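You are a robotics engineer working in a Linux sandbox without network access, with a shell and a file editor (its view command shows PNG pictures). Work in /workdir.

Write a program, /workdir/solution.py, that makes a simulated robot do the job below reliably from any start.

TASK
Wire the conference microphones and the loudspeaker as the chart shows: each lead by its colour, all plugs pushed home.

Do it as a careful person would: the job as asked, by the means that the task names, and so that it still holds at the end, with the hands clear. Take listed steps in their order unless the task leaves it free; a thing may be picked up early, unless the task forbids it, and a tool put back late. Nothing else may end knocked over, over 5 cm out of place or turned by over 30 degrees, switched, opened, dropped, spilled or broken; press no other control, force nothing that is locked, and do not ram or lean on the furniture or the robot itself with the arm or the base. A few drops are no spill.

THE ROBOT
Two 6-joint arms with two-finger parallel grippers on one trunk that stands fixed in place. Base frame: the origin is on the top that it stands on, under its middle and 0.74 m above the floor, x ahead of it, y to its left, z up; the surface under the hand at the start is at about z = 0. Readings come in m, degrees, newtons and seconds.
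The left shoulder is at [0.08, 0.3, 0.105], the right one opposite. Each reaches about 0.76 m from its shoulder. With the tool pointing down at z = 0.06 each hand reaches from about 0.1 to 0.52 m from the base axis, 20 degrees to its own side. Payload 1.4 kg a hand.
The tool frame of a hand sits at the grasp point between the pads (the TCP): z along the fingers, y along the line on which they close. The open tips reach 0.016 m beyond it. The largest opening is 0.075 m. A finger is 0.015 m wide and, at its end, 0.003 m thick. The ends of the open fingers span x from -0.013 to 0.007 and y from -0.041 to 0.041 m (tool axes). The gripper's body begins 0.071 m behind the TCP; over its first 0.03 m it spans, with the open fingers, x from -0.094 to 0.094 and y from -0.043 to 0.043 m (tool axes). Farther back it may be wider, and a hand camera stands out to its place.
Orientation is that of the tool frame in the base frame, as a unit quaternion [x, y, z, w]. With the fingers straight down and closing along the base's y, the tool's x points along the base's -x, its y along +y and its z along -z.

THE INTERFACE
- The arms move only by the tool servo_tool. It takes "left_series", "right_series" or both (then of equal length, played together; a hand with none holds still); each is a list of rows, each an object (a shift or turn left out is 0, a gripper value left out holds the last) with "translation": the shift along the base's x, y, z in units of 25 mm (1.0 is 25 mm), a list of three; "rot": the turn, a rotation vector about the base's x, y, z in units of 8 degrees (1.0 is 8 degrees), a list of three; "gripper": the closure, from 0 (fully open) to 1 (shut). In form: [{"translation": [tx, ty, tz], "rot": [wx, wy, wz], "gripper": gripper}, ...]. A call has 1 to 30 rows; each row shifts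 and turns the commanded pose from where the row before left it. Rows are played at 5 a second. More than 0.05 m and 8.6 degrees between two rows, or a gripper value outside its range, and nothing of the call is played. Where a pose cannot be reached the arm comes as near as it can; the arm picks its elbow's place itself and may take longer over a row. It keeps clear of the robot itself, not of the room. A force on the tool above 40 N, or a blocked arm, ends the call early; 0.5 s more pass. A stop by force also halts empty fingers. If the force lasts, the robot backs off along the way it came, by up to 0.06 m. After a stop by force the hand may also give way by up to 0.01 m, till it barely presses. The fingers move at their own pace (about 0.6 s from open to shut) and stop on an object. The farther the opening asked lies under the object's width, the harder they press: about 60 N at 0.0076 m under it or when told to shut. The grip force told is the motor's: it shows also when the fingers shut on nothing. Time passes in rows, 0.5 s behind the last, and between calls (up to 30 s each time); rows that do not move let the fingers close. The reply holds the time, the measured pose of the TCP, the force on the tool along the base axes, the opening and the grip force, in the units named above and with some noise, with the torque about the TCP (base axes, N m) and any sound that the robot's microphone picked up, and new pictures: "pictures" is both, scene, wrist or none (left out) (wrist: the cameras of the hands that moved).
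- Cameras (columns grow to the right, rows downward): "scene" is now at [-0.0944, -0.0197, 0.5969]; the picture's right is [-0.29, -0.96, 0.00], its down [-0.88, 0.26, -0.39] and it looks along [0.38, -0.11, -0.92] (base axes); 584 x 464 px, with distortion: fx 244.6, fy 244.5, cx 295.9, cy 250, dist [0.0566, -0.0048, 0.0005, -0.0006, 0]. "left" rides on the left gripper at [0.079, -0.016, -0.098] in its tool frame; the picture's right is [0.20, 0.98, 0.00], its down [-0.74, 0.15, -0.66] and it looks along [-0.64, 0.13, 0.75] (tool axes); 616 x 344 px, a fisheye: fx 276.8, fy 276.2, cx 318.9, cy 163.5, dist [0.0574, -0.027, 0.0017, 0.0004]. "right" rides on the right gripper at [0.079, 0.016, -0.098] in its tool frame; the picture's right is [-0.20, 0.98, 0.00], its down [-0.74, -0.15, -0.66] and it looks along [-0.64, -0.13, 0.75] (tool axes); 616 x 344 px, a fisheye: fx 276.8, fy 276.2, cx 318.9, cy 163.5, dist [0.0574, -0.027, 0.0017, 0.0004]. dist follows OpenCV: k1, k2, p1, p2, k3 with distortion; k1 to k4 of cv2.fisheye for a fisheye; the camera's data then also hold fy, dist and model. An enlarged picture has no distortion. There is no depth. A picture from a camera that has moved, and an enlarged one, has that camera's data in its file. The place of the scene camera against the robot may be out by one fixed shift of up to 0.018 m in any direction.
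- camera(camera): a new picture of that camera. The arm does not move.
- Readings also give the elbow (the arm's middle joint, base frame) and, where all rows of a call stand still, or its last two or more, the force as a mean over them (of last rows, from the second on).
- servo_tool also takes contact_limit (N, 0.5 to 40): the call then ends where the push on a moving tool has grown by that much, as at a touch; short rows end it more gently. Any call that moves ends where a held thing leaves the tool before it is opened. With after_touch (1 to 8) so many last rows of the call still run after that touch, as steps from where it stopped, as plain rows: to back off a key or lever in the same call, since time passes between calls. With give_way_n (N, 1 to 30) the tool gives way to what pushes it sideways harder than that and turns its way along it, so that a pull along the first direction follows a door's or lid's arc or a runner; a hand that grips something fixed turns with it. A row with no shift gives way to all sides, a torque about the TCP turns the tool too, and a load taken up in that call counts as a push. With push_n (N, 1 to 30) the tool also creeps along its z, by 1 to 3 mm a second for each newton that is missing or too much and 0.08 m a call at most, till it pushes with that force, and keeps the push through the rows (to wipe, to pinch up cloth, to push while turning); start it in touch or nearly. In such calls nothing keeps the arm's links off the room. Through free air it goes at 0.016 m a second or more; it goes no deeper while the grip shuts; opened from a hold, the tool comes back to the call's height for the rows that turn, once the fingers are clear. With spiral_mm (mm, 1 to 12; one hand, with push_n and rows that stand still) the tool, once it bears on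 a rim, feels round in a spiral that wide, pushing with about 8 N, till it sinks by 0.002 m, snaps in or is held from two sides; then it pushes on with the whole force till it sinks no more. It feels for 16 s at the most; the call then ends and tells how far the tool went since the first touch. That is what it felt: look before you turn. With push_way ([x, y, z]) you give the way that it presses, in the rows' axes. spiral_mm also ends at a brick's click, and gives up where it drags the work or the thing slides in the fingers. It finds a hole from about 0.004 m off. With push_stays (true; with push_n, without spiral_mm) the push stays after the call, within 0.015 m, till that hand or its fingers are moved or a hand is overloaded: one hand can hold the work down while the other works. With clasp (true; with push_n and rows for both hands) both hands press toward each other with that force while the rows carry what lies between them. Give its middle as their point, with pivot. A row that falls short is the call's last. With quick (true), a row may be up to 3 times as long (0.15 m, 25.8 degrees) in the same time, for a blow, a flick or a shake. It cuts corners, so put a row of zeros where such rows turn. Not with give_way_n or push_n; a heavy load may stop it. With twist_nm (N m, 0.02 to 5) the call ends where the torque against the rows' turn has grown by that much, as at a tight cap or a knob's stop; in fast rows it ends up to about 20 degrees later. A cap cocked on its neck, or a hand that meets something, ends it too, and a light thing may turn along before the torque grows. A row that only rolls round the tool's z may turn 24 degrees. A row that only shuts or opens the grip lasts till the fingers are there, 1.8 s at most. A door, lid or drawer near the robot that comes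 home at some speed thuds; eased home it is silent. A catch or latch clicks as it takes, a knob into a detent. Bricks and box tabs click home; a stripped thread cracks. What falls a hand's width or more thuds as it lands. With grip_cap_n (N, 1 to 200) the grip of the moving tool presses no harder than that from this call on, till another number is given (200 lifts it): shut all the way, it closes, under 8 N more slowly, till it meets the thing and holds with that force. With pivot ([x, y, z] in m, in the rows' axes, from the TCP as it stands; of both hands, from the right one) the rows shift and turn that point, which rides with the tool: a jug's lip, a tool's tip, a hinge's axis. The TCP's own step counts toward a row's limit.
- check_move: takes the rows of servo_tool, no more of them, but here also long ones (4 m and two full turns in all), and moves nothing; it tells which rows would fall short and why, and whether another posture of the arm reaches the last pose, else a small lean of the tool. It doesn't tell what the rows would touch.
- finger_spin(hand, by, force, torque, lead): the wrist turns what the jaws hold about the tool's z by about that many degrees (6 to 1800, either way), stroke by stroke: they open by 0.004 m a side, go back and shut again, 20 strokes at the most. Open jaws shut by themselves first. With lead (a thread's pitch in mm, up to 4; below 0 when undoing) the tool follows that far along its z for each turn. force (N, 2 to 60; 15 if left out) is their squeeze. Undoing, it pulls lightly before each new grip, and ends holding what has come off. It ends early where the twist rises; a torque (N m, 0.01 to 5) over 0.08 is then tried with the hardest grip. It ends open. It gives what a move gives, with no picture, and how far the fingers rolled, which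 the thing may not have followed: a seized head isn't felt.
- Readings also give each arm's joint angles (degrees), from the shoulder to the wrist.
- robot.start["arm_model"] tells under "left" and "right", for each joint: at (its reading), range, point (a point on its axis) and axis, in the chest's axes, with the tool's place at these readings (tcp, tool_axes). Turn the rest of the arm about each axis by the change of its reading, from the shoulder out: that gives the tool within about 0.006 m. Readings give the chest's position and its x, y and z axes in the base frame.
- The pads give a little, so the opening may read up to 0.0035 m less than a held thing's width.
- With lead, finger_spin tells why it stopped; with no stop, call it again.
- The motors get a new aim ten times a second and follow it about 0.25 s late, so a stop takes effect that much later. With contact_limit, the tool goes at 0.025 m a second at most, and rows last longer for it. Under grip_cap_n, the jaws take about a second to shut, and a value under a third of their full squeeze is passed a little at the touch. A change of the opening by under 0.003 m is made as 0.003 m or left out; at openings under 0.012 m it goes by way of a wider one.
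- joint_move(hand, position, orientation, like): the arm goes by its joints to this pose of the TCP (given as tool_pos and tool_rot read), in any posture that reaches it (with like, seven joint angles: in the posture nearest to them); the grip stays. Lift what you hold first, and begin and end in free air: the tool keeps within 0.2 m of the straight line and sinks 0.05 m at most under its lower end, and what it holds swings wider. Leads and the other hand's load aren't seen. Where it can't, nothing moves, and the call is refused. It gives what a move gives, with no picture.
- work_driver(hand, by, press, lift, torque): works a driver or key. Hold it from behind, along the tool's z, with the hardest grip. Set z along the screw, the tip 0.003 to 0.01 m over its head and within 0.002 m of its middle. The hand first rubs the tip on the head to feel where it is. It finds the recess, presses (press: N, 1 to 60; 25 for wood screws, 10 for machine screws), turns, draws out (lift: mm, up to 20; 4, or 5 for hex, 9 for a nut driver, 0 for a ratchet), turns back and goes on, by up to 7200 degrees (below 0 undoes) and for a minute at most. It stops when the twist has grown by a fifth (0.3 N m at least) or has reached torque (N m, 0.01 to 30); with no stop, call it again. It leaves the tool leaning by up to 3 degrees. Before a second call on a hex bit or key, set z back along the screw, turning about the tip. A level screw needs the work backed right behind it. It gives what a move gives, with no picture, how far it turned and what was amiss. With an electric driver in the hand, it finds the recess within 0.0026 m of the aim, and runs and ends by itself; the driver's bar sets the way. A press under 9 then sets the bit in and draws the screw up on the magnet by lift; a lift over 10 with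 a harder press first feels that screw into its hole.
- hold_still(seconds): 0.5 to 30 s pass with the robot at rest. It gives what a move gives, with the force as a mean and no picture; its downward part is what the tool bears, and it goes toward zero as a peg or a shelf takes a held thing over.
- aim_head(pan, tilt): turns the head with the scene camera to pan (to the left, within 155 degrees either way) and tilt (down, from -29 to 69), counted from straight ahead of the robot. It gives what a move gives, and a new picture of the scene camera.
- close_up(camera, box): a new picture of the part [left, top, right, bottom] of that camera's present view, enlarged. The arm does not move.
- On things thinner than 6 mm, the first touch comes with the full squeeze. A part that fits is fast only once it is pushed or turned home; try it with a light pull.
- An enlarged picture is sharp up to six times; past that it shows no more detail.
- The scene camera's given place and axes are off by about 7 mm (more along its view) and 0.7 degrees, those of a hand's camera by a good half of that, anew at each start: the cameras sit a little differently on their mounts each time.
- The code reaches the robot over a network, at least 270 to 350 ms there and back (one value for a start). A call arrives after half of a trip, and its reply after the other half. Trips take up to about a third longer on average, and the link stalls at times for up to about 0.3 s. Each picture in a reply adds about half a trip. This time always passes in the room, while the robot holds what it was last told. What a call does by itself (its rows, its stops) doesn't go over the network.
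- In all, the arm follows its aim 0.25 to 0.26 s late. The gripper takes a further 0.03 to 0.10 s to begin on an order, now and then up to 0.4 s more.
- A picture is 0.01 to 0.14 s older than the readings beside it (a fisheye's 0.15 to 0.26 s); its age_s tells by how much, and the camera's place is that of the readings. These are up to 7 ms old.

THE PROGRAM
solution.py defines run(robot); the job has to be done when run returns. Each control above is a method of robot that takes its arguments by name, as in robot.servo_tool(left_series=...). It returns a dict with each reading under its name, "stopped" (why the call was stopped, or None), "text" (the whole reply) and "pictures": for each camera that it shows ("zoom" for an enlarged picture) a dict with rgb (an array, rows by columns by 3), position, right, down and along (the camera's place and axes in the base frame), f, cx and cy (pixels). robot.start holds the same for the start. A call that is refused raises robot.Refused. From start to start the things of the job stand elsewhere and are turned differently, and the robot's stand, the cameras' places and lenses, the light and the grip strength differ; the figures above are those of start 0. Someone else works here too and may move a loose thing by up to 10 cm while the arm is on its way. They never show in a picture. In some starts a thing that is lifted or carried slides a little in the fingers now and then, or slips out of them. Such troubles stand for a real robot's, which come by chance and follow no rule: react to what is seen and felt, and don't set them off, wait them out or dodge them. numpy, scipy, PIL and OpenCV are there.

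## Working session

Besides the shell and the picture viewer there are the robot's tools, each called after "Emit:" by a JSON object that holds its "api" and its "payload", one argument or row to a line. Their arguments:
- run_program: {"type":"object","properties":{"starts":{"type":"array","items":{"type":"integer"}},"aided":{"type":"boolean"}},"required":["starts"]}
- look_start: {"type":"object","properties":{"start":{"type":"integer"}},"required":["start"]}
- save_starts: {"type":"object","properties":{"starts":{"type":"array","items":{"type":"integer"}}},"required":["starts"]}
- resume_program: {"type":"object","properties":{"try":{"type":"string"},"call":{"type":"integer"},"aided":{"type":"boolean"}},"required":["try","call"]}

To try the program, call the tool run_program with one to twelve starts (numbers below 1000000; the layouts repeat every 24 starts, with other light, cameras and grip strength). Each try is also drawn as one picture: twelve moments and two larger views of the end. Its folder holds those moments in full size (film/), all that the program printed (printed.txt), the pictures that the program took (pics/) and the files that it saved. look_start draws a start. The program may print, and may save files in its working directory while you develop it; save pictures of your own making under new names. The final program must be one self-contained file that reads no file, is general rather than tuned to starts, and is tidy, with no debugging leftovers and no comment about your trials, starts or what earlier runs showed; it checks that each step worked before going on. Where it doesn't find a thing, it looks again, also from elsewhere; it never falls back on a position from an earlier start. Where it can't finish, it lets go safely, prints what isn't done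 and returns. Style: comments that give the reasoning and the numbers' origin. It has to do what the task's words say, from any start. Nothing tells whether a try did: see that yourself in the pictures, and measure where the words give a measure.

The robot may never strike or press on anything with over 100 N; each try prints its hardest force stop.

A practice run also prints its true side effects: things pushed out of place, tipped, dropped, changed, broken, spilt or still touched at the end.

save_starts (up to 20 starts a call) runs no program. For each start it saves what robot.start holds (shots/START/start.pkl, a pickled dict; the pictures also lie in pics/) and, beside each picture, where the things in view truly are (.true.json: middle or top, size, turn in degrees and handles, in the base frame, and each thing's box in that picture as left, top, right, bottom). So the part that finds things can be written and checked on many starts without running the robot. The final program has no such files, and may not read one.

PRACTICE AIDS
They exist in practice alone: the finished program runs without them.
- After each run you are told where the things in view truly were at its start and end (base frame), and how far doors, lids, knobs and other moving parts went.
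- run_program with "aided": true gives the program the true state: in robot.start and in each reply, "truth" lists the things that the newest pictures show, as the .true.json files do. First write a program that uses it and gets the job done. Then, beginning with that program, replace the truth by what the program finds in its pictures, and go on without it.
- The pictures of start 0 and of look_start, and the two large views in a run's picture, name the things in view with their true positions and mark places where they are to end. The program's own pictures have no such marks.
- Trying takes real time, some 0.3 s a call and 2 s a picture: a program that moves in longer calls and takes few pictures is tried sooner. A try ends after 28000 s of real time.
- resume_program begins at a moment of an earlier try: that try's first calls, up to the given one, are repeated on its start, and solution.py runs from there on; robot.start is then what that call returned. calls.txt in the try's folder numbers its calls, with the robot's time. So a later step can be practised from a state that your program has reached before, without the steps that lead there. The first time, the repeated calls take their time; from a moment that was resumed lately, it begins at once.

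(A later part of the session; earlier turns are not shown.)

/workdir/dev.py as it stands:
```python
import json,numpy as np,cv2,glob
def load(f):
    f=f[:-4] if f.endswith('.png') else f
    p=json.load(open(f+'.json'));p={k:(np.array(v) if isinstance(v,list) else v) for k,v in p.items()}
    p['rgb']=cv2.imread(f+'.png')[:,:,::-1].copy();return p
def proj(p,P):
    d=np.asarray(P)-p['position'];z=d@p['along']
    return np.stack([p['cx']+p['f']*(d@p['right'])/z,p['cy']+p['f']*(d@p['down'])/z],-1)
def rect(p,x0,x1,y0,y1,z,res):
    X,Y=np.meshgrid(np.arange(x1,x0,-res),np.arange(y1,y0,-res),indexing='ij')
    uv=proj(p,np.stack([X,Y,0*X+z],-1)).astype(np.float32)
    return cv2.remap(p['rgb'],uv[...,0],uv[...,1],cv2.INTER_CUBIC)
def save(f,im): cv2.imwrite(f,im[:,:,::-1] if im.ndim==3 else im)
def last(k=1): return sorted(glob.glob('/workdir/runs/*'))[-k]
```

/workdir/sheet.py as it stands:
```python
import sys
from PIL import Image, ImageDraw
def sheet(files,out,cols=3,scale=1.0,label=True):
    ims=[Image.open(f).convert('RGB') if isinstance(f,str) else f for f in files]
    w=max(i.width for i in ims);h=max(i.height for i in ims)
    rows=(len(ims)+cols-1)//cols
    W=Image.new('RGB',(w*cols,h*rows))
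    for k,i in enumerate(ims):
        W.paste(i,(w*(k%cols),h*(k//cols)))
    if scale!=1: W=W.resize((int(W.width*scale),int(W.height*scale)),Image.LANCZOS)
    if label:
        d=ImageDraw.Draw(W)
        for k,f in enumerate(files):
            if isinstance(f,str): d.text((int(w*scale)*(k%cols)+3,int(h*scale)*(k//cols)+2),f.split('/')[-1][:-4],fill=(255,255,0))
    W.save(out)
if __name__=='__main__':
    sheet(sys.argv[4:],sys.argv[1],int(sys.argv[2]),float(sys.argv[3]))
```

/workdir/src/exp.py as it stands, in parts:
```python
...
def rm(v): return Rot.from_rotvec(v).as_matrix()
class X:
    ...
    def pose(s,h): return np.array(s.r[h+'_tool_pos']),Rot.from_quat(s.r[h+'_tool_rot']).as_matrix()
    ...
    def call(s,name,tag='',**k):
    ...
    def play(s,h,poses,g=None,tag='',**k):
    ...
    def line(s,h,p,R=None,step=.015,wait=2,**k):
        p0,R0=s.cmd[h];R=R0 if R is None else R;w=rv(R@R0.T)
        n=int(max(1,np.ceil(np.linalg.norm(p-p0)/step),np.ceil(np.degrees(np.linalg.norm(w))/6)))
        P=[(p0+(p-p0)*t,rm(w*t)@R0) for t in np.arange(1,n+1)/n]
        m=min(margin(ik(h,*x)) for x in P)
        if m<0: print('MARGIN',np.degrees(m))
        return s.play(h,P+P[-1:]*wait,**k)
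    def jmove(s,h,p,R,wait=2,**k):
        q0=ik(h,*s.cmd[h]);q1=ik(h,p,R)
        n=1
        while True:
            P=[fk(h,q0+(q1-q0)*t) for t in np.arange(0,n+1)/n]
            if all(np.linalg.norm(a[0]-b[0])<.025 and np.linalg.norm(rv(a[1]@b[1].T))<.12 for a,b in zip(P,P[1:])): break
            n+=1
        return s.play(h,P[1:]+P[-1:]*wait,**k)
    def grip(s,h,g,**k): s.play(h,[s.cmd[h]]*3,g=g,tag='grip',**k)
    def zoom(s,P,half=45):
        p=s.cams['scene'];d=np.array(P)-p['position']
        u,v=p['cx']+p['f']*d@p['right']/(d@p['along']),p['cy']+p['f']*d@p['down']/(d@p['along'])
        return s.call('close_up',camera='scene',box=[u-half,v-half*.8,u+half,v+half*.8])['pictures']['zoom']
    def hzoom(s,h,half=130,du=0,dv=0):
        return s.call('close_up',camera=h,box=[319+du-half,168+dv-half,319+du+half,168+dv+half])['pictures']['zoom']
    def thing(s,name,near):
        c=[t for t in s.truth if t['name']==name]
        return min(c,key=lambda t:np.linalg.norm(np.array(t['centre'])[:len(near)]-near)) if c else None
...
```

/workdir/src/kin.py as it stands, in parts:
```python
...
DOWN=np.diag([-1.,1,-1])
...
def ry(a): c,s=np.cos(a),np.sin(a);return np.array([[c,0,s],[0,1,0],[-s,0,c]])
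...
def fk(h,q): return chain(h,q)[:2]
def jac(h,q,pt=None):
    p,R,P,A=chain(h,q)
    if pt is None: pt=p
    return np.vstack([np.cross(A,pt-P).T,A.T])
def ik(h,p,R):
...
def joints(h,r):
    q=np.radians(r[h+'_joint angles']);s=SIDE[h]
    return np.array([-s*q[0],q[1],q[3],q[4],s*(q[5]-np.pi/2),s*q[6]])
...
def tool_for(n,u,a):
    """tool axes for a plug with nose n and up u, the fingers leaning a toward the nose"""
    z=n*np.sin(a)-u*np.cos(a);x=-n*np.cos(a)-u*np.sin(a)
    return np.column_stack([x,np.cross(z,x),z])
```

View /workdir/v/a.png

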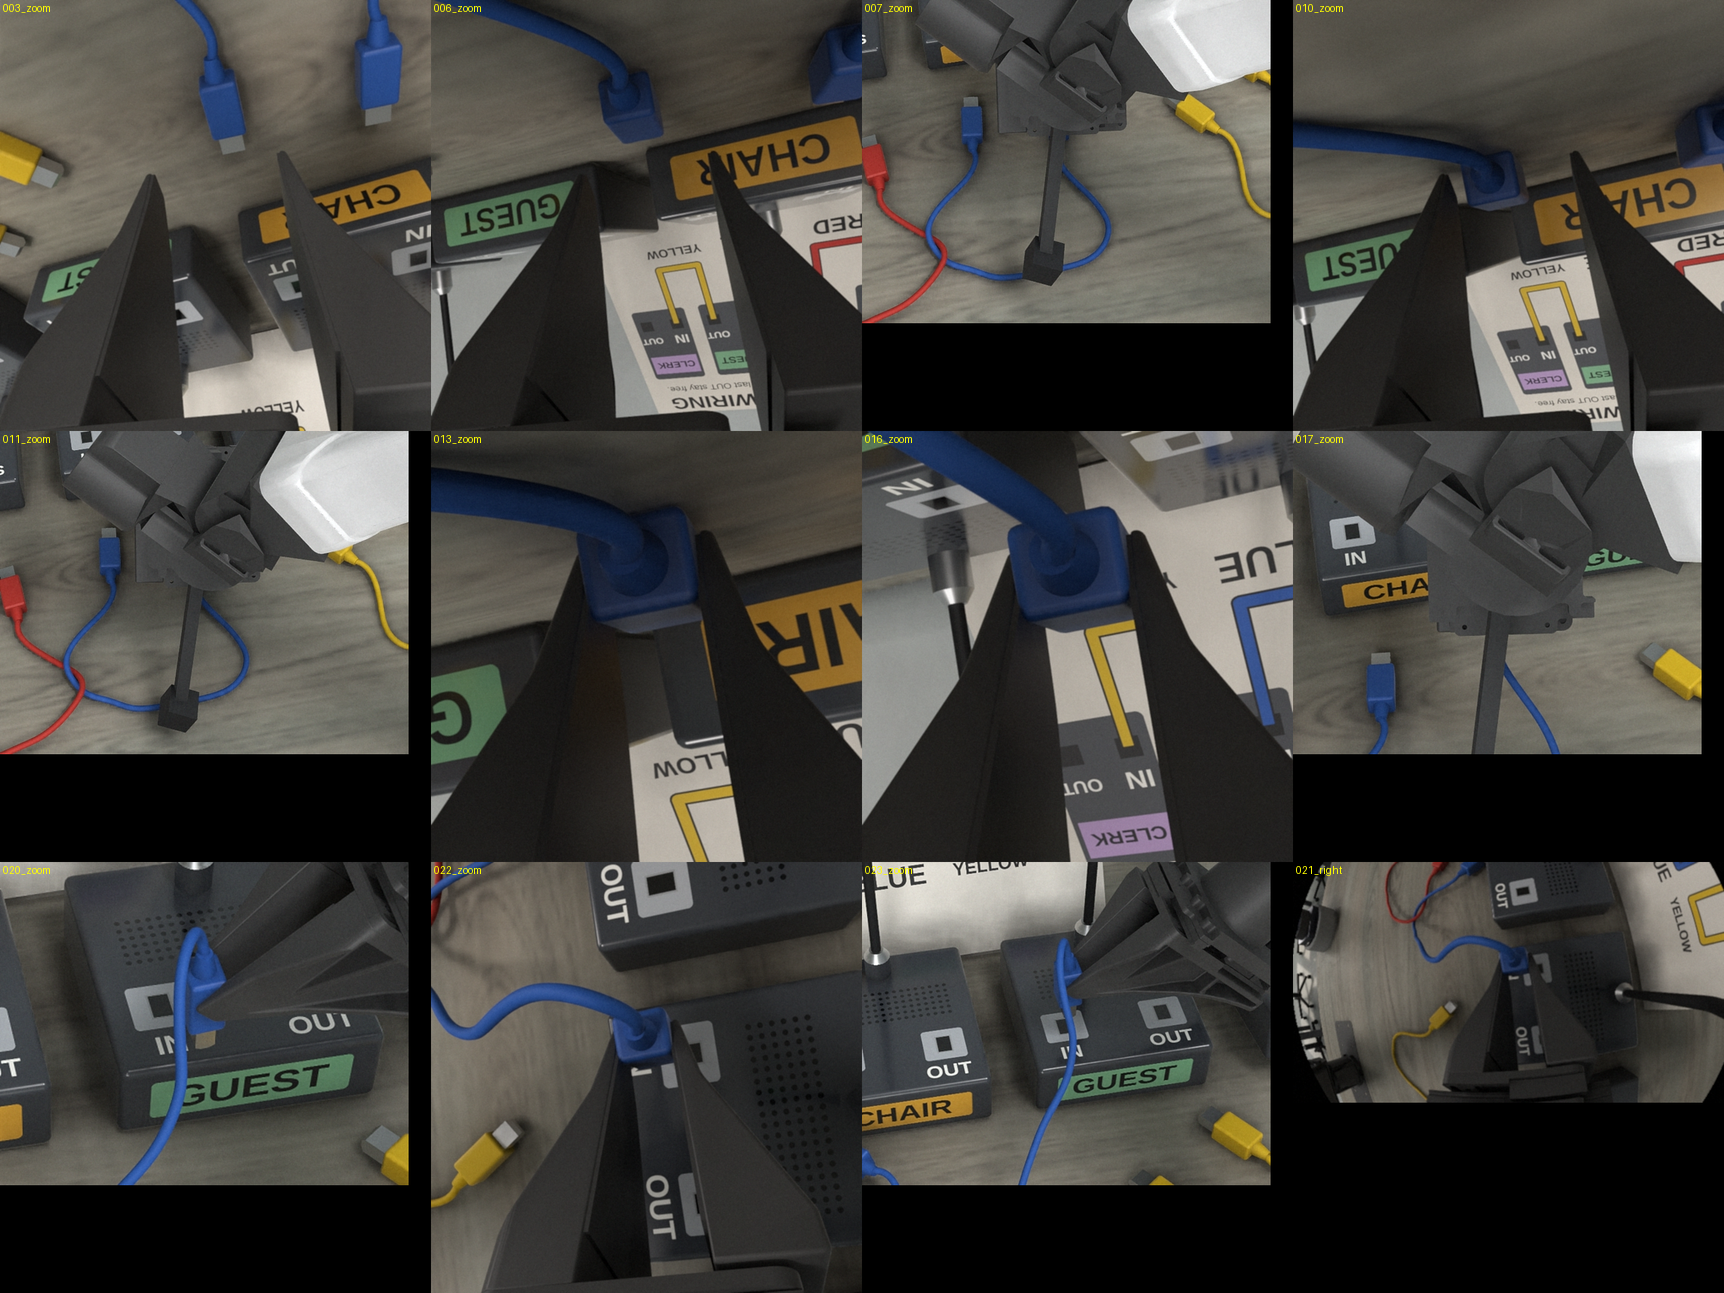

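```bash
cd /workdir; d=$(ls -d runs/* | tail -1); python3 -c "
from dev import *
a=load('$d/pics/021_scene')['rgb'][120:340,200:480];b=load('$d/pics/021_right')['rgb']
c=load('shots/20/pics/000_scene')['rgb'][60:300,240:520]
d=load('shots/20/pics/000_right')['rgb']
from sheet import *
sheet([Image.fromarray(np.clip(cv2.resize(x,None,fx=k,fy=k,interpolation=cv2.INTER_CUBIC)*1.4,0,255).astype('uint8')) for x,k in ((a,2.6),(b,1.3),(c,2.4),(d,1.3))],'v/a.png',2)
"
```

```text
(no output)
```

View /workdir/v/a.png

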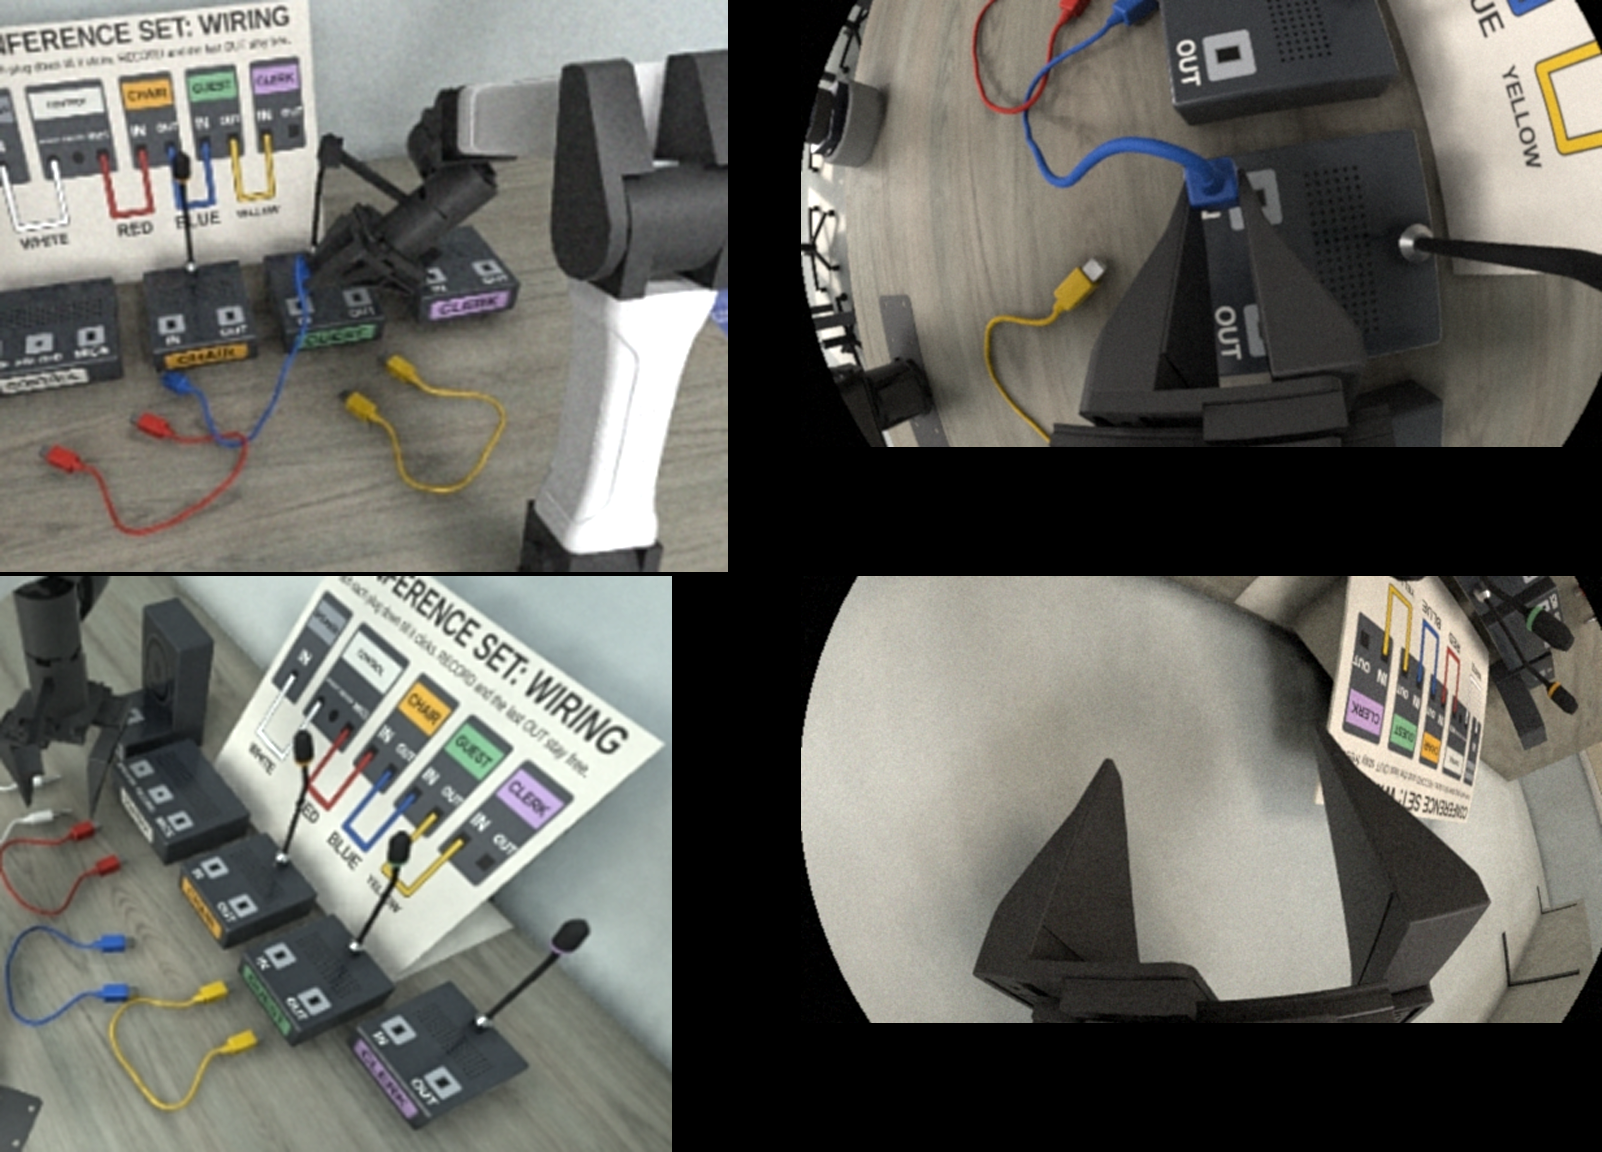

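```bash
cd /workdir
cat > src/e2.py <<'E'
G=np.array([-0.003,0,0.0085])
def run(robot):
    x=X(robot);h='right'
    x.call('aim_head',pan=-10,tilt=50)
    def tell(name): print('   ',[(t['centre'],t['yaw'],t['tilt'],t['foot_top_z']) for t in x.truth if t['name']==name])
    for name,near,sg in (('blue plug',[.32,-.09],1),('yellow plug',[.308,-.204],1),('yellow plug',[.349,-.263],1),('blue plug',[.33,-.02],1)):
        t=x.thing(name,near);c=np.array(t['centre']);a=np.radians(t['yaw']+90);n=np.array([np.cos(a),np.sin(a),0])
        R=tool_for(n,Z,0.1);x.jmove(h,c+Z*.05-R@G,R,g=.5)
        x.line(h,c-Z*.015-R@G,R,step=.004,contact_limit=7)
        x.grip(h,1)
        c[:2]=(x.pose(h)[0]+R@G)[:2]
        x.line(h,c+Z*.04-R@G,R)
        R2=rm(n*sg*np.radians(63))@R
        x.line(h,c+Z*.035-R2@G,R2)
        x.line(h,c-Z*.015-R2@G,R2,step=.003,contact_limit=7);x.zoom(c)
        x.grip(h,.7);x.zoom(c);tell(name)
        d=R2[:,2].copy();d[2]=0;d/=np.linalg.norm(d)
        x.line(h,x.cmd[h][0]-d*.03+Z*.006,step=.004)
        x.line(h,x.cmd[h][0]+Z*.05);x.zoom(c);tell(name)
    x.call('hold_still',seconds=10);x.zoom([.3,-.15,0],90);tell('blue plug');tell('yellow plug')
E
cat src/kin.py src/exp.py src/e2.py > solution.py
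```

```text
(no output)
```

Emit:
{"api": "run_program", "payload": {
  "starts": [1],
  "aided": true
}}

```text
start 1: the program ran to its end; ended at 115 s after 51 calls; force stops 1, the hardest at 40 N; side effects: none; picture: runs/008_start1/film.png
truly, at the start (base frame, m): white lead middle [0.189, 0.273, 0.003]; white plug middle [0.281, 0.306, 0.008], turned -92.0 degrees; white plug middle [0.278, 0.234, 0.008], turned -92.0 degrees; red lead middle [0.219, 0.085, 0.006]; red plug middle [0.307, 0.132, 0.008], turned -84.0 degrees; red plug middle [0.309, 0.061, 0.008], turned -82.0 degrees; blue lead middle [0.237, -0.045, 0.005]; blue plug middle [0.332, -0.021, 0.008], turned -95.0 degrees; blue plug middle [0.322, -0.091, 0.008], turned -97.0 degrees; yellow lead middle [0.256, -0.285, 0.003]; yellow plug middle [0.308, -0.204, 0.008], turned -55.0 degrees; yellow plug middle [0.349, -0.263, 0.008], turned -55.0 degrees; loudspeaker middle [0.472, 0.301, 0.076], turned -88.0 degrees; clerk microphone middle [0.459, -0.357, 0.115], turned -89.0 degrees; control unit middle [0.463, 0.13, 0.021], turned -90.0 degrees; guest microphone middle [0.463, -0.2, 0.115], turned -90.0 degrees
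truly, at the end (base frame, m): white lead middle [0.189, 0.273, 0.003]; white plug middle [0.281, 0.306, 0.008], turned -92.0 degrees; white plug middle [0.278, 0.234, 0.008], turned -92.0 degrees; red lead middle [0.219, 0.085, 0.006]; red plug middle [0.307, 0.132, 0.008], turned -84.0 degrees; red plug middle [0.309, 0.061, 0.008], turned -82.0 degrees; blue lead middle [0.239, -0.042, 0.005]; blue plug middle [0.332, -0.02, 0.008], turned -96.0 degrees; blue plug middle [0.324, -0.069, 0.008], turned -86.0 degrees; yellow lead middle [0.246, -0.295, 0.003]; yellow plug middle [0.296, -0.199, 0.008], turned -49.0 degrees; yellow plug middle [0.342, -0.285, 0.008], turned -58.0 degrees; loudspeaker middle [0.472, 0.301, 0.076], turned -88.0 degrees; guest microphone middle [0.468, -0.187, 0.115], turned -93.0 degrees; control unit middle [0.463, 0.13, 0.021], turned -90.0 degrees; clerk microphone middle [0.467, -0.364, 0.115], turned -83.0 degrees
, [0.0, 0.015]), ([0.349, -0.263, 0.008], -55.0, 90, [0.0, 0.015])]
38  p [ 313.2 -215.3   39.3] e [ 15.  195.7  26.9] [-11.1 -29.4 -18.8] F [-0.6  0.9  0.8] o 0.037 stopped in row 9 (right hand): the force on the tool passed its limit at 40 N (the readings are from after the stop); the commanded pose is now the measured one {'the right forearm leant on something, up to 13 N': '', 'stops so far': '1, the hardest at 40 N', 'stopped in row 9 (right hand)': 'the force on the tool passed its limit at 40 N (the readings are from after the stop); the commanded pose is now the measured one'}
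39  p [ 313.3 -214.5   39. ] e [  8.9 116.6 -22.6] [ -6.4 -17.5 -11.2] F [0.  0.6 0.8] o 0.037 stopped in row 4 (right hand): the force on the tool changed by as much as was asked; the commanded pose now lies on the row's line, as far along as the tool got {'the right forearm leant on something, up to 7 N': '', 'stops so far': '1, the hardest at 40 N', 'stopped in row 4 (right hand)': "the force on the tool changed by as much as was asked; the commanded pose now lies on the row's line, as far along as the tool got"}
40 grip p [ 313.4 -214.9   39. ] e [-0.1  0.4  0. ] [ 0.  -0.   0.1] F [ 0.2  0.  -0.1] o 0.0  {'stops so far': '1, the hardest at 40 N'}
41  p [ 312.9 -213.8   55.9] e [ 0.5 -1.1  0.3] [-0.9 -1.7 -0.6] F [5.  0.5 1.1] o 0.0  {'stops so far': '1, the hardest at 40 N'}
42  p [ 314.9 -223.8   46. ] e [-2.3  1.7  0.7] [ 1.5  0.5 -0.2] F [-0.9  2.6  1.2] o 0.0  {'stops so far': '1, the hardest at 40 N'}
43  p [ 314.5 -221.     9.6] e [ -1.9  -1.1 -12.9] [-1.2 -0.1 -0.1] F [-1.3 -0.8  6.8] o 0.0  {'stops so far': '1, the hardest at 40 N'}
45 grip p [ 315.7 -216.5   22.7] e [ -3.1  -5.6 -26. ] [-4.6  0.5  0.5] F [-0.8  0.7  4.5] o 0.0215  {'stops so far': '1, the hardest at 40 N'}
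    [([0.332, -0.02, 0.008], -96.0, 90, [0.0, 0.015]), ([0.324, -0.069, 0.008], -86.0, 90, [0.0, 0.015])]
47  p [ 309.4 -240.5   23.2] e [ -3.2 -10.9 -20.5] [-5.2  1.4  1.4] F [-1.9  7.   6.6] o 0.0215  {'stops so far': '1, the hardest at 40 N'}
48  p [ 304.1 -247.5   48.8] e [ 2.1 -3.9  3.9] [-1.8 -1.1  0.3] F [ 0.2  1.4 -3.1] o 0.0221  {'stops so far': '1, the hardest at 40 N'}
    [([0.332, -0.02, 0.008], -96.0, 90, [0.0, 0.015]), ([0.324, -0.069, 0.008], -86.0, 90, [0.0, 0.015])]
    [([0.332, -0.02, 0.008], -96.0, 90, [0.0, 0.015]), ([0.324, -0.069, 0.008], -86.0, 90, [0.0, 0.015])]
    [([0.296, -0.199, 0.008], -49.0, 90, [0.0, 0.015]), ([0.342, -0.285, 0.008], -58.0, 90, [0.0, 0.015])]
```

```bash
cd /workdir; d=$(ls -d runs/* | tail -1); cut -c1-135 $d/printed.txt | head -22; python3 sheet.py v/a.png 6 .5 $d/pics/*zoom.png
```

```text
2  p [308.5 -95.6  67.9] e [ 9.7  5.1 -1.7] [-0.2 -1.8 -0.5] F [-4.9 -3.2 -1.5] o 0.038  
3  p [317.8 -88.4  17.2] e [  0.4  -2.1 -16. ] [-1.6 -0.  -0.4] F [-0.1 -0.2  8. ] o 0.038 stopped in row 19 (right hand): the force on
4 grip p [317.7 -88.7  17.2] e [0.1 0.3 0. ] [ 0.1 -0.1  0. ] F [ 0.1 -0.2  0.1] o 0.0162  
5  p [314.9 -91.3  43. ] e [ 2.8  2.6 13.2] [ 0.6 -2.  -0.5] F [ 0.2 -0.9 -3.1] o 0.0162  
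6  p [319.3 -95.6  47.1] e [-2.5 -0.3 -0.4] [ 1.8  1.4 -0. ] F [0.1 0.4 2.6] o 0.0162  
7  p [322.3 -93.6   9.8] e [ -5.5  -2.3 -13.1] [-1.1  1.9 -0.8] F [-0.3 -1.4  6.9] o 0.0158  
9 grip p [322.4 -92.5  12.2] e [ -5.6  -3.4 -15.5] [-2.   2.4 -1. ] F [ 0.4 -1.5  6.9] o 0.0218  
    [([0.332, -0.02, 0.008], -96.0, 90, [0.0, 0.015]), ([0.324, -0.069, 0.008], -86.0, 90, [0.0, 0.015])]
11  p [ 319.9 -119.3   12.7] e [-10.1  -5.8 -10. ] [-2.   2.7 -0.4] F [ 3.9  4.6 -0.1] o 0.0218  
12  p [ 302.3 -122.9   47.3] e [ 7.5 -2.2  5.4] [-0.8 -1.7 -0.5] F [-0.3  1.4 -3.8] o 0.0221  
    [([0.332, -0.02, 0.008], -96.0, 90, [0.0, 0.015]), ([0.324, -0.069, 0.008], -86.0, 90, [0.0, 0.015])]
14  p [ 300.5 -225.    54.9] e [ 5.  -0.6 11.3] [-0.4 -1.8  1. ] F [ 0.4 -0.9 -3.1] o 0.037  
15  p [ 305.8 -222.7   16.5] e [ -0.3  -2.9 -15.3] [-1.   0.1  0.8] F [-0.1 -0.8  2.4] o 0.037 stopped in row 18 (right hand): the forc
16 grip p [ 305.9 -223.1   16.6] e [-0.1  0.4 -0.1] [0.1 0.  0.1] F [ 0.3 -0.2  0.2] o 0.0158  
17  p [ 301.7 -224.7   46.7] e [4.2 1.6 9.5] [-0.2 -1.4  0.7] F [-0.1 -0.2 -3.3] o 0.0158  
18  p [ 306.  -230.8   43.6] e [3.  1.1 3.1] [ 1.7  0.6 -0.5] F [-5.1  2.5  0.6] o 0.0158  
19  p [ 305.8 -230.2   42.5] e [  3.2   0.5 -45.8] [ 0.9  0.6 -0.6] F [-0.6  0.8  0.5] o 0.0158 stopped in row 13 (right hand): the for
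21 grip p [ 304.8 -228.8   46.1] e [ 1.  -1.4 -3.6] [-0.5 -0.4  0.2] F [-0.3  0.2  0.8] o 0.0221  
    [([0.291, -0.197, 0.008], -47.0, 90, [0.0, 0.015]), ([0.349, -0.263, 0.008], -55.0, 90, [0.0, 0.015])]
MARGIN -3.2788289015022167
23  p [ 312.6 -241.8   46.1] e [  2.8 -16.8   2.4] [-0.3  0.9  0.9] F [-2.4  2.6  0.2] o 0.0221  {'right hand out of reach, approached 
MARGIN -12.503045695136322
```

View /workdir/v/a.png

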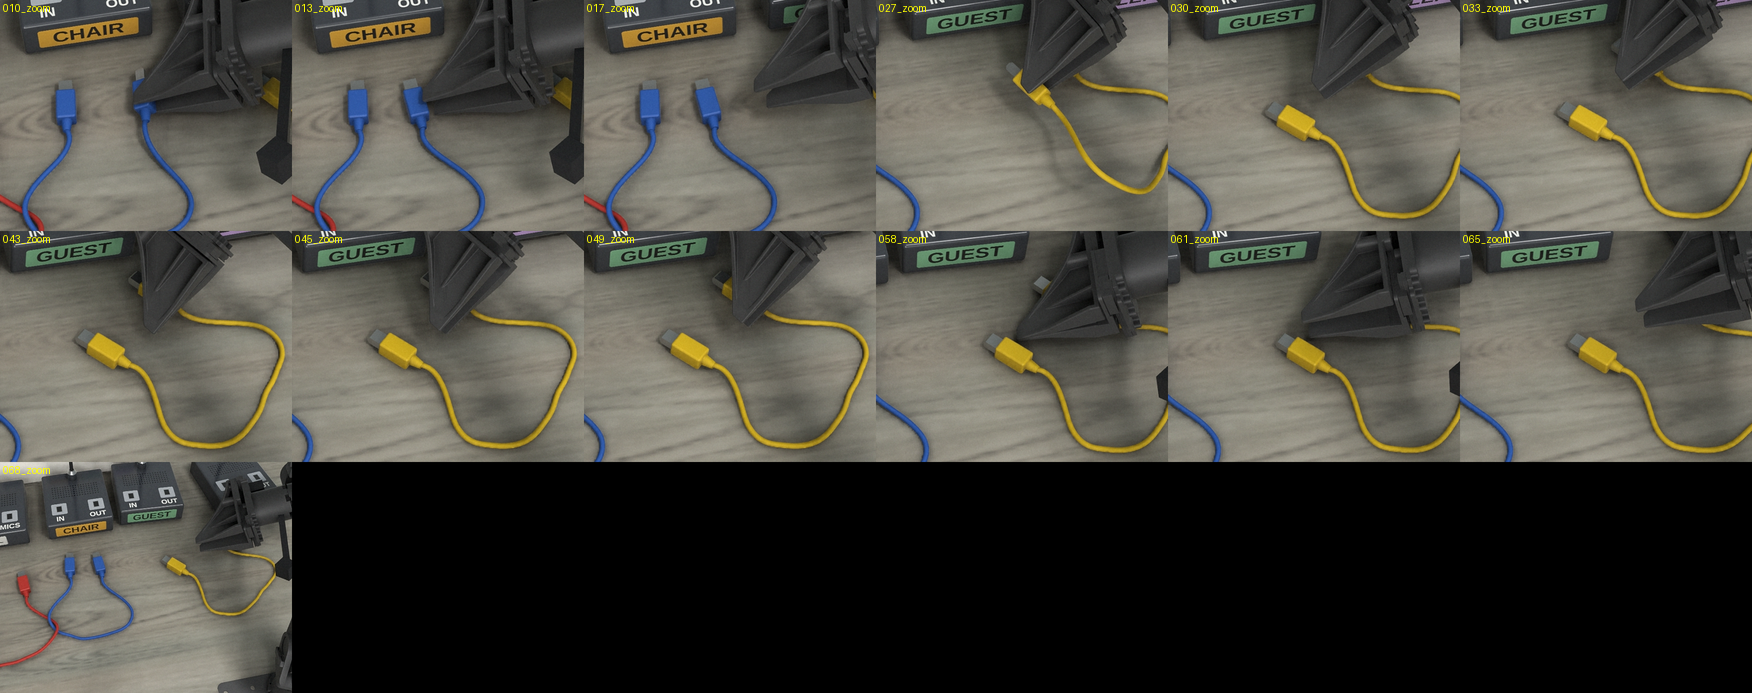

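```bash
cd /workdir
cat > src/e3.py <<'E'
import builtins
G=np.array([-0.003,0,0.0085])
def run(robot):
    global print
    x=X(robot);h='right'
    print=lambda *a:None
    x.call('aim_head',pan=0,tilt=50)
    x.line('left',np.array([.27,.33,.13]));x.hzoom('left',110);x.grip('left',.5);x.hzoom('left',55,0,-25);x.grip('left',.8);x.hzoom('left',55,0,-25)
    x.line(h,np.array([.27,-.33,.13]));x.hzoom(h,110);x.grip(h,.5);x.hzoom(h,55,0,-25);x.grip(h,.8);x.hzoom(h,55,0,-25)
    R=ry(-np.radians(35))@DOWN
    x.jmove(h,np.array([.40,-.15,.12]),R)
    q0=ik(h,*x.cmd[h]);q=q0.copy()
    for s in [1]*30+[-1]*40+[1]*25:
        q=q+s*np.radians(.1);x.play(h,[fk(h,q)]*3,tag='step')
    rng=np.random.default_rng(0)
    for amp,per,n in ((1.2,1,8),(1.2,2,6),(2.5,1,12)):
      for k in range(12):
        q=q0+np.radians(rng.uniform(-.7,.7,6))
        P=[]
        for i in range(n): P+=[fk(h,q+np.radians(amp*np.array([.5,1,-1,1,1,1]))*(-1)**i*(1-i/n))]*per
        x.play(h,P+[fk(h,q)]*3,tag=f'dither{amp}{per}')
E
cat src/kin.py src/exp.py src/e3.py > solution.py
```

```text
(no output)
```

Emit:
{"api": "run_program", "payload": {
  "starts": [1,2]
}}

```text
start 1: the program crashed; ended at 246 s after 134 calls; force stops 0; side effects: none; picture: runs/009_start1/film.png
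truly, at the start (base frame, m): white lead middle [0.189, 0.273, 0.003]; white plug middle [0.281, 0.306, 0.008], turned -92.0 degrees; white plug middle [0.278, 0.234, 0.008], turned -92.0 degrees; red lead middle [0.219, 0.085, 0.006]; red plug middle [0.307, 0.132, 0.008], turned -84.0 degrees; red plug middle [0.309, 0.061, 0.008], turned -82.0 degrees; blue lead middle [0.237, -0.045, 0.005]; blue plug middle [0.332, -0.021, 0.008], turned -95.0 degrees; blue plug middle [0.322, -0.091, 0.008], turned -97.0 degrees; yellow lead middle [0.256, -0.285, 0.003]; yellow plug middle [0.308, -0.204, 0.008], turned -55.0 degrees; yellow plug middle [0.349, -0.263, 0.008], turned -55.0 degrees; loudspeaker middle [0.472, 0.301, 0.076], turned -88.0 degrees; clerk microphone middle [0.459, -0.357, 0.115], turned -89.0 degrees; control unit middle [0.463, 0.13, 0.021], turned -90.0 degrees; guest microphone middle [0.463, -0.2, 0.115], turned -90.0 degrees
truly, at the end (base frame, m): white lead middle [0.189, 0.273, 0.003]; white plug middle [0.281, 0.306, 0.008], turned -92.0 degrees; white plug middle [0.278, 0.234, 0.008], turned -92.0 degrees; red lead middle [0.219, 0.085, 0.006]; red plug middle [0.307, 0.132, 0.008], turned -84.0 degrees; red plug middle [0.309, 0.061, 0.008], turned -82.0 degrees; blue lead middle [0.237, -0.045, 0.005]; blue plug middle [0.332, -0.021, 0.008], turned -95.0 degrees; blue plug middle [0.322, -0.091, 0.008], turned -97.0 degrees; yellow lead middle [0.256, -0.285, 0.003]; yellow plug middle [0.308, -0.204, 0.008], turned -55.0 degrees; yellow plug middle [0.349, -0.263, 0.008], turned -55.0 degrees; guest microphone middle [0.463, -0.2, 0.115], turned -90.0 degrees; chair microphone middle [0.463, -0.05, 0.115], turned -90.0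 degrees; loudspeaker middle [0.472, 0.301, 0.076], turned -88.0 degrees; clerk microphone middle [0.459, -0.357, 0.115], turned -89.0 degrees
Traceback (most recent call last):
  File "solution.py", line 128, in run
    x.play(h,P+[fk(h,q)]*3,tag=f'dither{amp}{per}')
    ~~~~~~^^^^^^^^^^^^^^^^^^^^^^^^^^^^^^^^^^^^^^^^^
  File "solution.py", line 73, in play
    r=s.call('servo_tool',tag,**{h+'_series':rows},**k)
  File "solution.py", line 57, in call
    r=getattr(s.robot,name)(**k)
Refused: row 2 steps farther than a row can; nothing moved

start 2: the program crashed; ended at 240 s after 134 calls; force stops 0; side effects: none; picture: runs/009_start2/film.png
truly, at the start (base frame, m): white lead middle [0.197, 0.165, 0.004]; white plug middle [0.26, 0.239, 0.008], turned -62.0 degrees; white plug middle [0.295, 0.177, 0.007], turned -62.0 degrees; red lead middle [0.208, 0.093, 0.005]; red plug middle [0.303, 0.108, 0.008], turned -103.0 degrees; red plug middle [0.287, 0.038, 0.008], turned -103.0 degrees; blue lead middle [0.221, -0.103, 0.003]; blue plug middle [0.29, -0.036, 0.008], turned -68.0 degrees; blue plug middle [0.317, -0.103, 0.008], turned -68.0 degrees; yellow lead middle [0.247, -0.295, 0.003]; yellow plug middle [0.343, -0.308, 0.008], turned -120.0 degrees; yellow plug middle [0.307, -0.37, 0.008], turned -120.0 degrees; loudspeaker middle [0.459, 0.308, 0.076], turned -86.0 degrees; clerk microphone middle [0.485, -0.35, 0.115], turned -92.0 degrees; guest microphone middle [0.458, -0.197, 0.115], turned -84.0 degrees; control unit middle [0.46, 0.141, 0.021], turned -87.0 degrees
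truly, at the end (base frame, m): white lead middle [0.197, 0.165, 0.004]; white plug middle [0.26, 0.239, 0.008], turned -62.0 degrees; white plug middle [0.295, 0.177, 0.007], turned -62.0 degrees; red lead middle [0.208, 0.093, 0.005]; red plug middle [0.303, 0.108, 0.008], turned -103.0 degrees; red plug middle [0.287, 0.038, 0.008], turned -103.0 degrees; blue lead middle [0.221, -0.103, 0.003]; blue plug middle [0.29, -0.036, 0.008], turned -68.0 degrees; blue plug middle [0.317, -0.103, 0.008], turned -68.0 degrees; yellow lead middle [0.247, -0.295, 0.003]; yellow plug middle [0.343, -0.308, 0.008], turned -120.0 degrees; yellow plug middle [0.307, -0.37, 0.008], turned -120.0 degrees; guest microphone middle [0.458, -0.197, 0.115], turned -84.0 degrees; chair microphone middle [0.463, -0.05, 0.115], turned -90.0 degrees; loudspeaker middle [0.459, 0.308, 0.076], turned -86.0 degrees; clerk microphone middle [0.485, -0.35, 0.115], turned -92.0 degrees
Traceback (most recent call last):
  File "solution.py", line 128, in run
    x.play(h,P+[fk(h,q)]*3,tag=f'dither{amp}{per}')
    ~~~~~~^^^^^^^^^^^^^^^^^^^^^^^^^^^^^^^^^^^^^^^^^
  File "solution.py", line 73, in play
    r=s.call('servo_tool',tag,**{h+'_series':rows},**k)
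  File "solution.py", line 57, in call
    r=getattr(s.robot,name)(**k)
Refused: row 2 steps farther than a row can; nothing moved
```

```bash
cd /workdir; cat >> dev.py <<'E'
def plot(series,w=420,h=260,title='',dots=False):
    """series: list of (x,y)"""
    im=np.full((h,w,3),255,np.uint8);X=np.concatenate([np.ravel(s[0]) for s in series]);Y=np.concatenate([np.ravel(s[1]) for s in series])
    x0,x1,y0,y1=X.min(),X.max()+1e-9,Y.min(),Y.max()+1e-9
    C=[(200,0,0),(0,0,220),(0,150,0),(200,130,0),(150,0,150),(0,150,150)]
    for k,(x,y) in enumerate(series):
        P=np.stack([40+(np.array(x)-x0)/(x1-x0)*(w-50),h-20-(np.array(y)-y0)/(y1-y0)*(h-35)],1).astype(np.int32)
        if not dots: cv2.polylines(im,[P],False,C[k%6],1,cv2.LINE_AA)
        for p in P: cv2.circle(im,tuple(map(int,p)),1,C[k%6],-1)
    for t,p in ((f'{y1:.3g}',(0,20)),(f'{y0:.3g}',(0,h-20)),(f'{x0:.3g}',(35,h-5)),(f'{x1:.3g}',(w-45,h-5)),(title,(w//2-30,12))): cv2.putText(im,t,p,0,.4,(0,0,0))
    return im
E
cat > t2.py <<'E'
import sys;sys.path.insert(0,'src')
from kin import *
from dev import *
import pickle
np.set_printoptions(precision=2,suppress=True,linewidth=200)
A=[[] for _ in range(6)];B=[[] for _ in range(6)]
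for k in (2,1):
    L=pickle.load(open(last(k)+'/log.pkl','rb'));h='right'
    def get(tag):
        S=[l for l in L if l['tag']==tag]
        qc=np.degrees([ik(h,*l['cmd'][h]) for l in S]);q=np.array([joints(h,l['r']) for l in S])
        tau=np.array([jac(h,a).T@np.r_[l['r'].get(h+'_mean force',l['r'][h+'_force']),l['r'][h+'_wrist_torque']] for a,l in zip(q,S)])
        return qc,np.degrees(q),tau
    qc,q,tau=get('step')
    for j in range(6):
        A[j].append((qc[:,j],qc[:,j]-q[:,j]));B[j].append((qc[:,j]-q[:,j],tau[:,j]))
    print('K',np.array([np.polyfit(np.radians(qc-q)[:,j],tau[:,j],1) for j in range(6)]).T)
    for t in ('dither1.21','dither1.22','dither2.51'):
        qc,q,tau=get(t);print(t,(qc-q).mean(0),(qc-q).std(0),np.std([l['cmd'][h][0]-l['r'][h+'_tool_pos'] for l in L if l['tag']==t],0)*1e3)
save('v/a.png',np.vstack([np.hstack([plot(A[j],300,240,f'J{j+1} err vs cmd') for j in range(6)]),np.hstack([plot(B[j],300,240,'tau vs err',True) for j in range(6)])]))
E
python3 t2.py; d=$(ls -d runs/* | tail -1);python3 sheet.py v/b.png 3 .7 $d/pics/*zoom.png
```

```text
K [[-40.39 -40.66 -44.05 -14.6  -10.74  -3.72]
 [  0.06   0.07  -0.27  -0.    -0.04  -0.  ]]
dither1.21 [-0.06 -0.22 -0.56 -0.01 -0.19 -0.08] [0.14 0.38 0.47 0.45 0.26 0.35] [2.76 1.41 4.66]
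dither1.22 [-0.05 -0.09 -0.32  0.09 -0.09 -0.04] [0.08 0.2  0.25 0.23 0.22 0.13] [1.26 0.54 1.6 ]
dither2.51 nan nan nan
K [[-39.84 -30.64 -52.96 -15.87 -10.74  -3.24]
 [  0.04   0.05   0.05   0.07  -0.02   0.01]]
dither1.21 [-0.14 -0.52 -0.3  -0.07 -0.14 -0.03] [0.14 0.4  0.47 0.44 0.28 0.29] [2.64 1.3  4.37]
dither1.22 [-0.1  -0.23 -0.06  0.01 -0.01  0.17] [0.08 0.25 0.18 0.16 0.26 0.07] [1.07 1.03 1.61]
dither2.51 nan nan nan/workdir/t2.py:19: RuntimeWarning: Mean of empty slice.
  qc,q,tau=get(t);print(t,(qc-q).mean(0),(qc-q).std(0),np.std([l['cmd'][h][0]-l['r'][h+'_tool_pos'] for l in L if l['tag']==t],0)*1e3)
numpy/_core/_methods.py:144: RuntimeWarning: invalid value encountered in scalar divide
  ret = ret.dtype.type(ret / rcount)
numpy/_core/_methods.py:222: RuntimeWarning: Degrees of freedom <= 0 for slice
  ret = _var(a, axis=axis, dtype=dtype, out=out, ddof=ddof,
numpy/_core/_methods.py:180: RuntimeWarning: invalid value encountered in divide
  arrmean = um.true_divide(arrmean, div, out=arrmean,
numpy/_core/_methods.py:214: RuntimeWarning: invalid value encountered in scalar divide
  ret = ret.dtype.type(ret / rcount)
```

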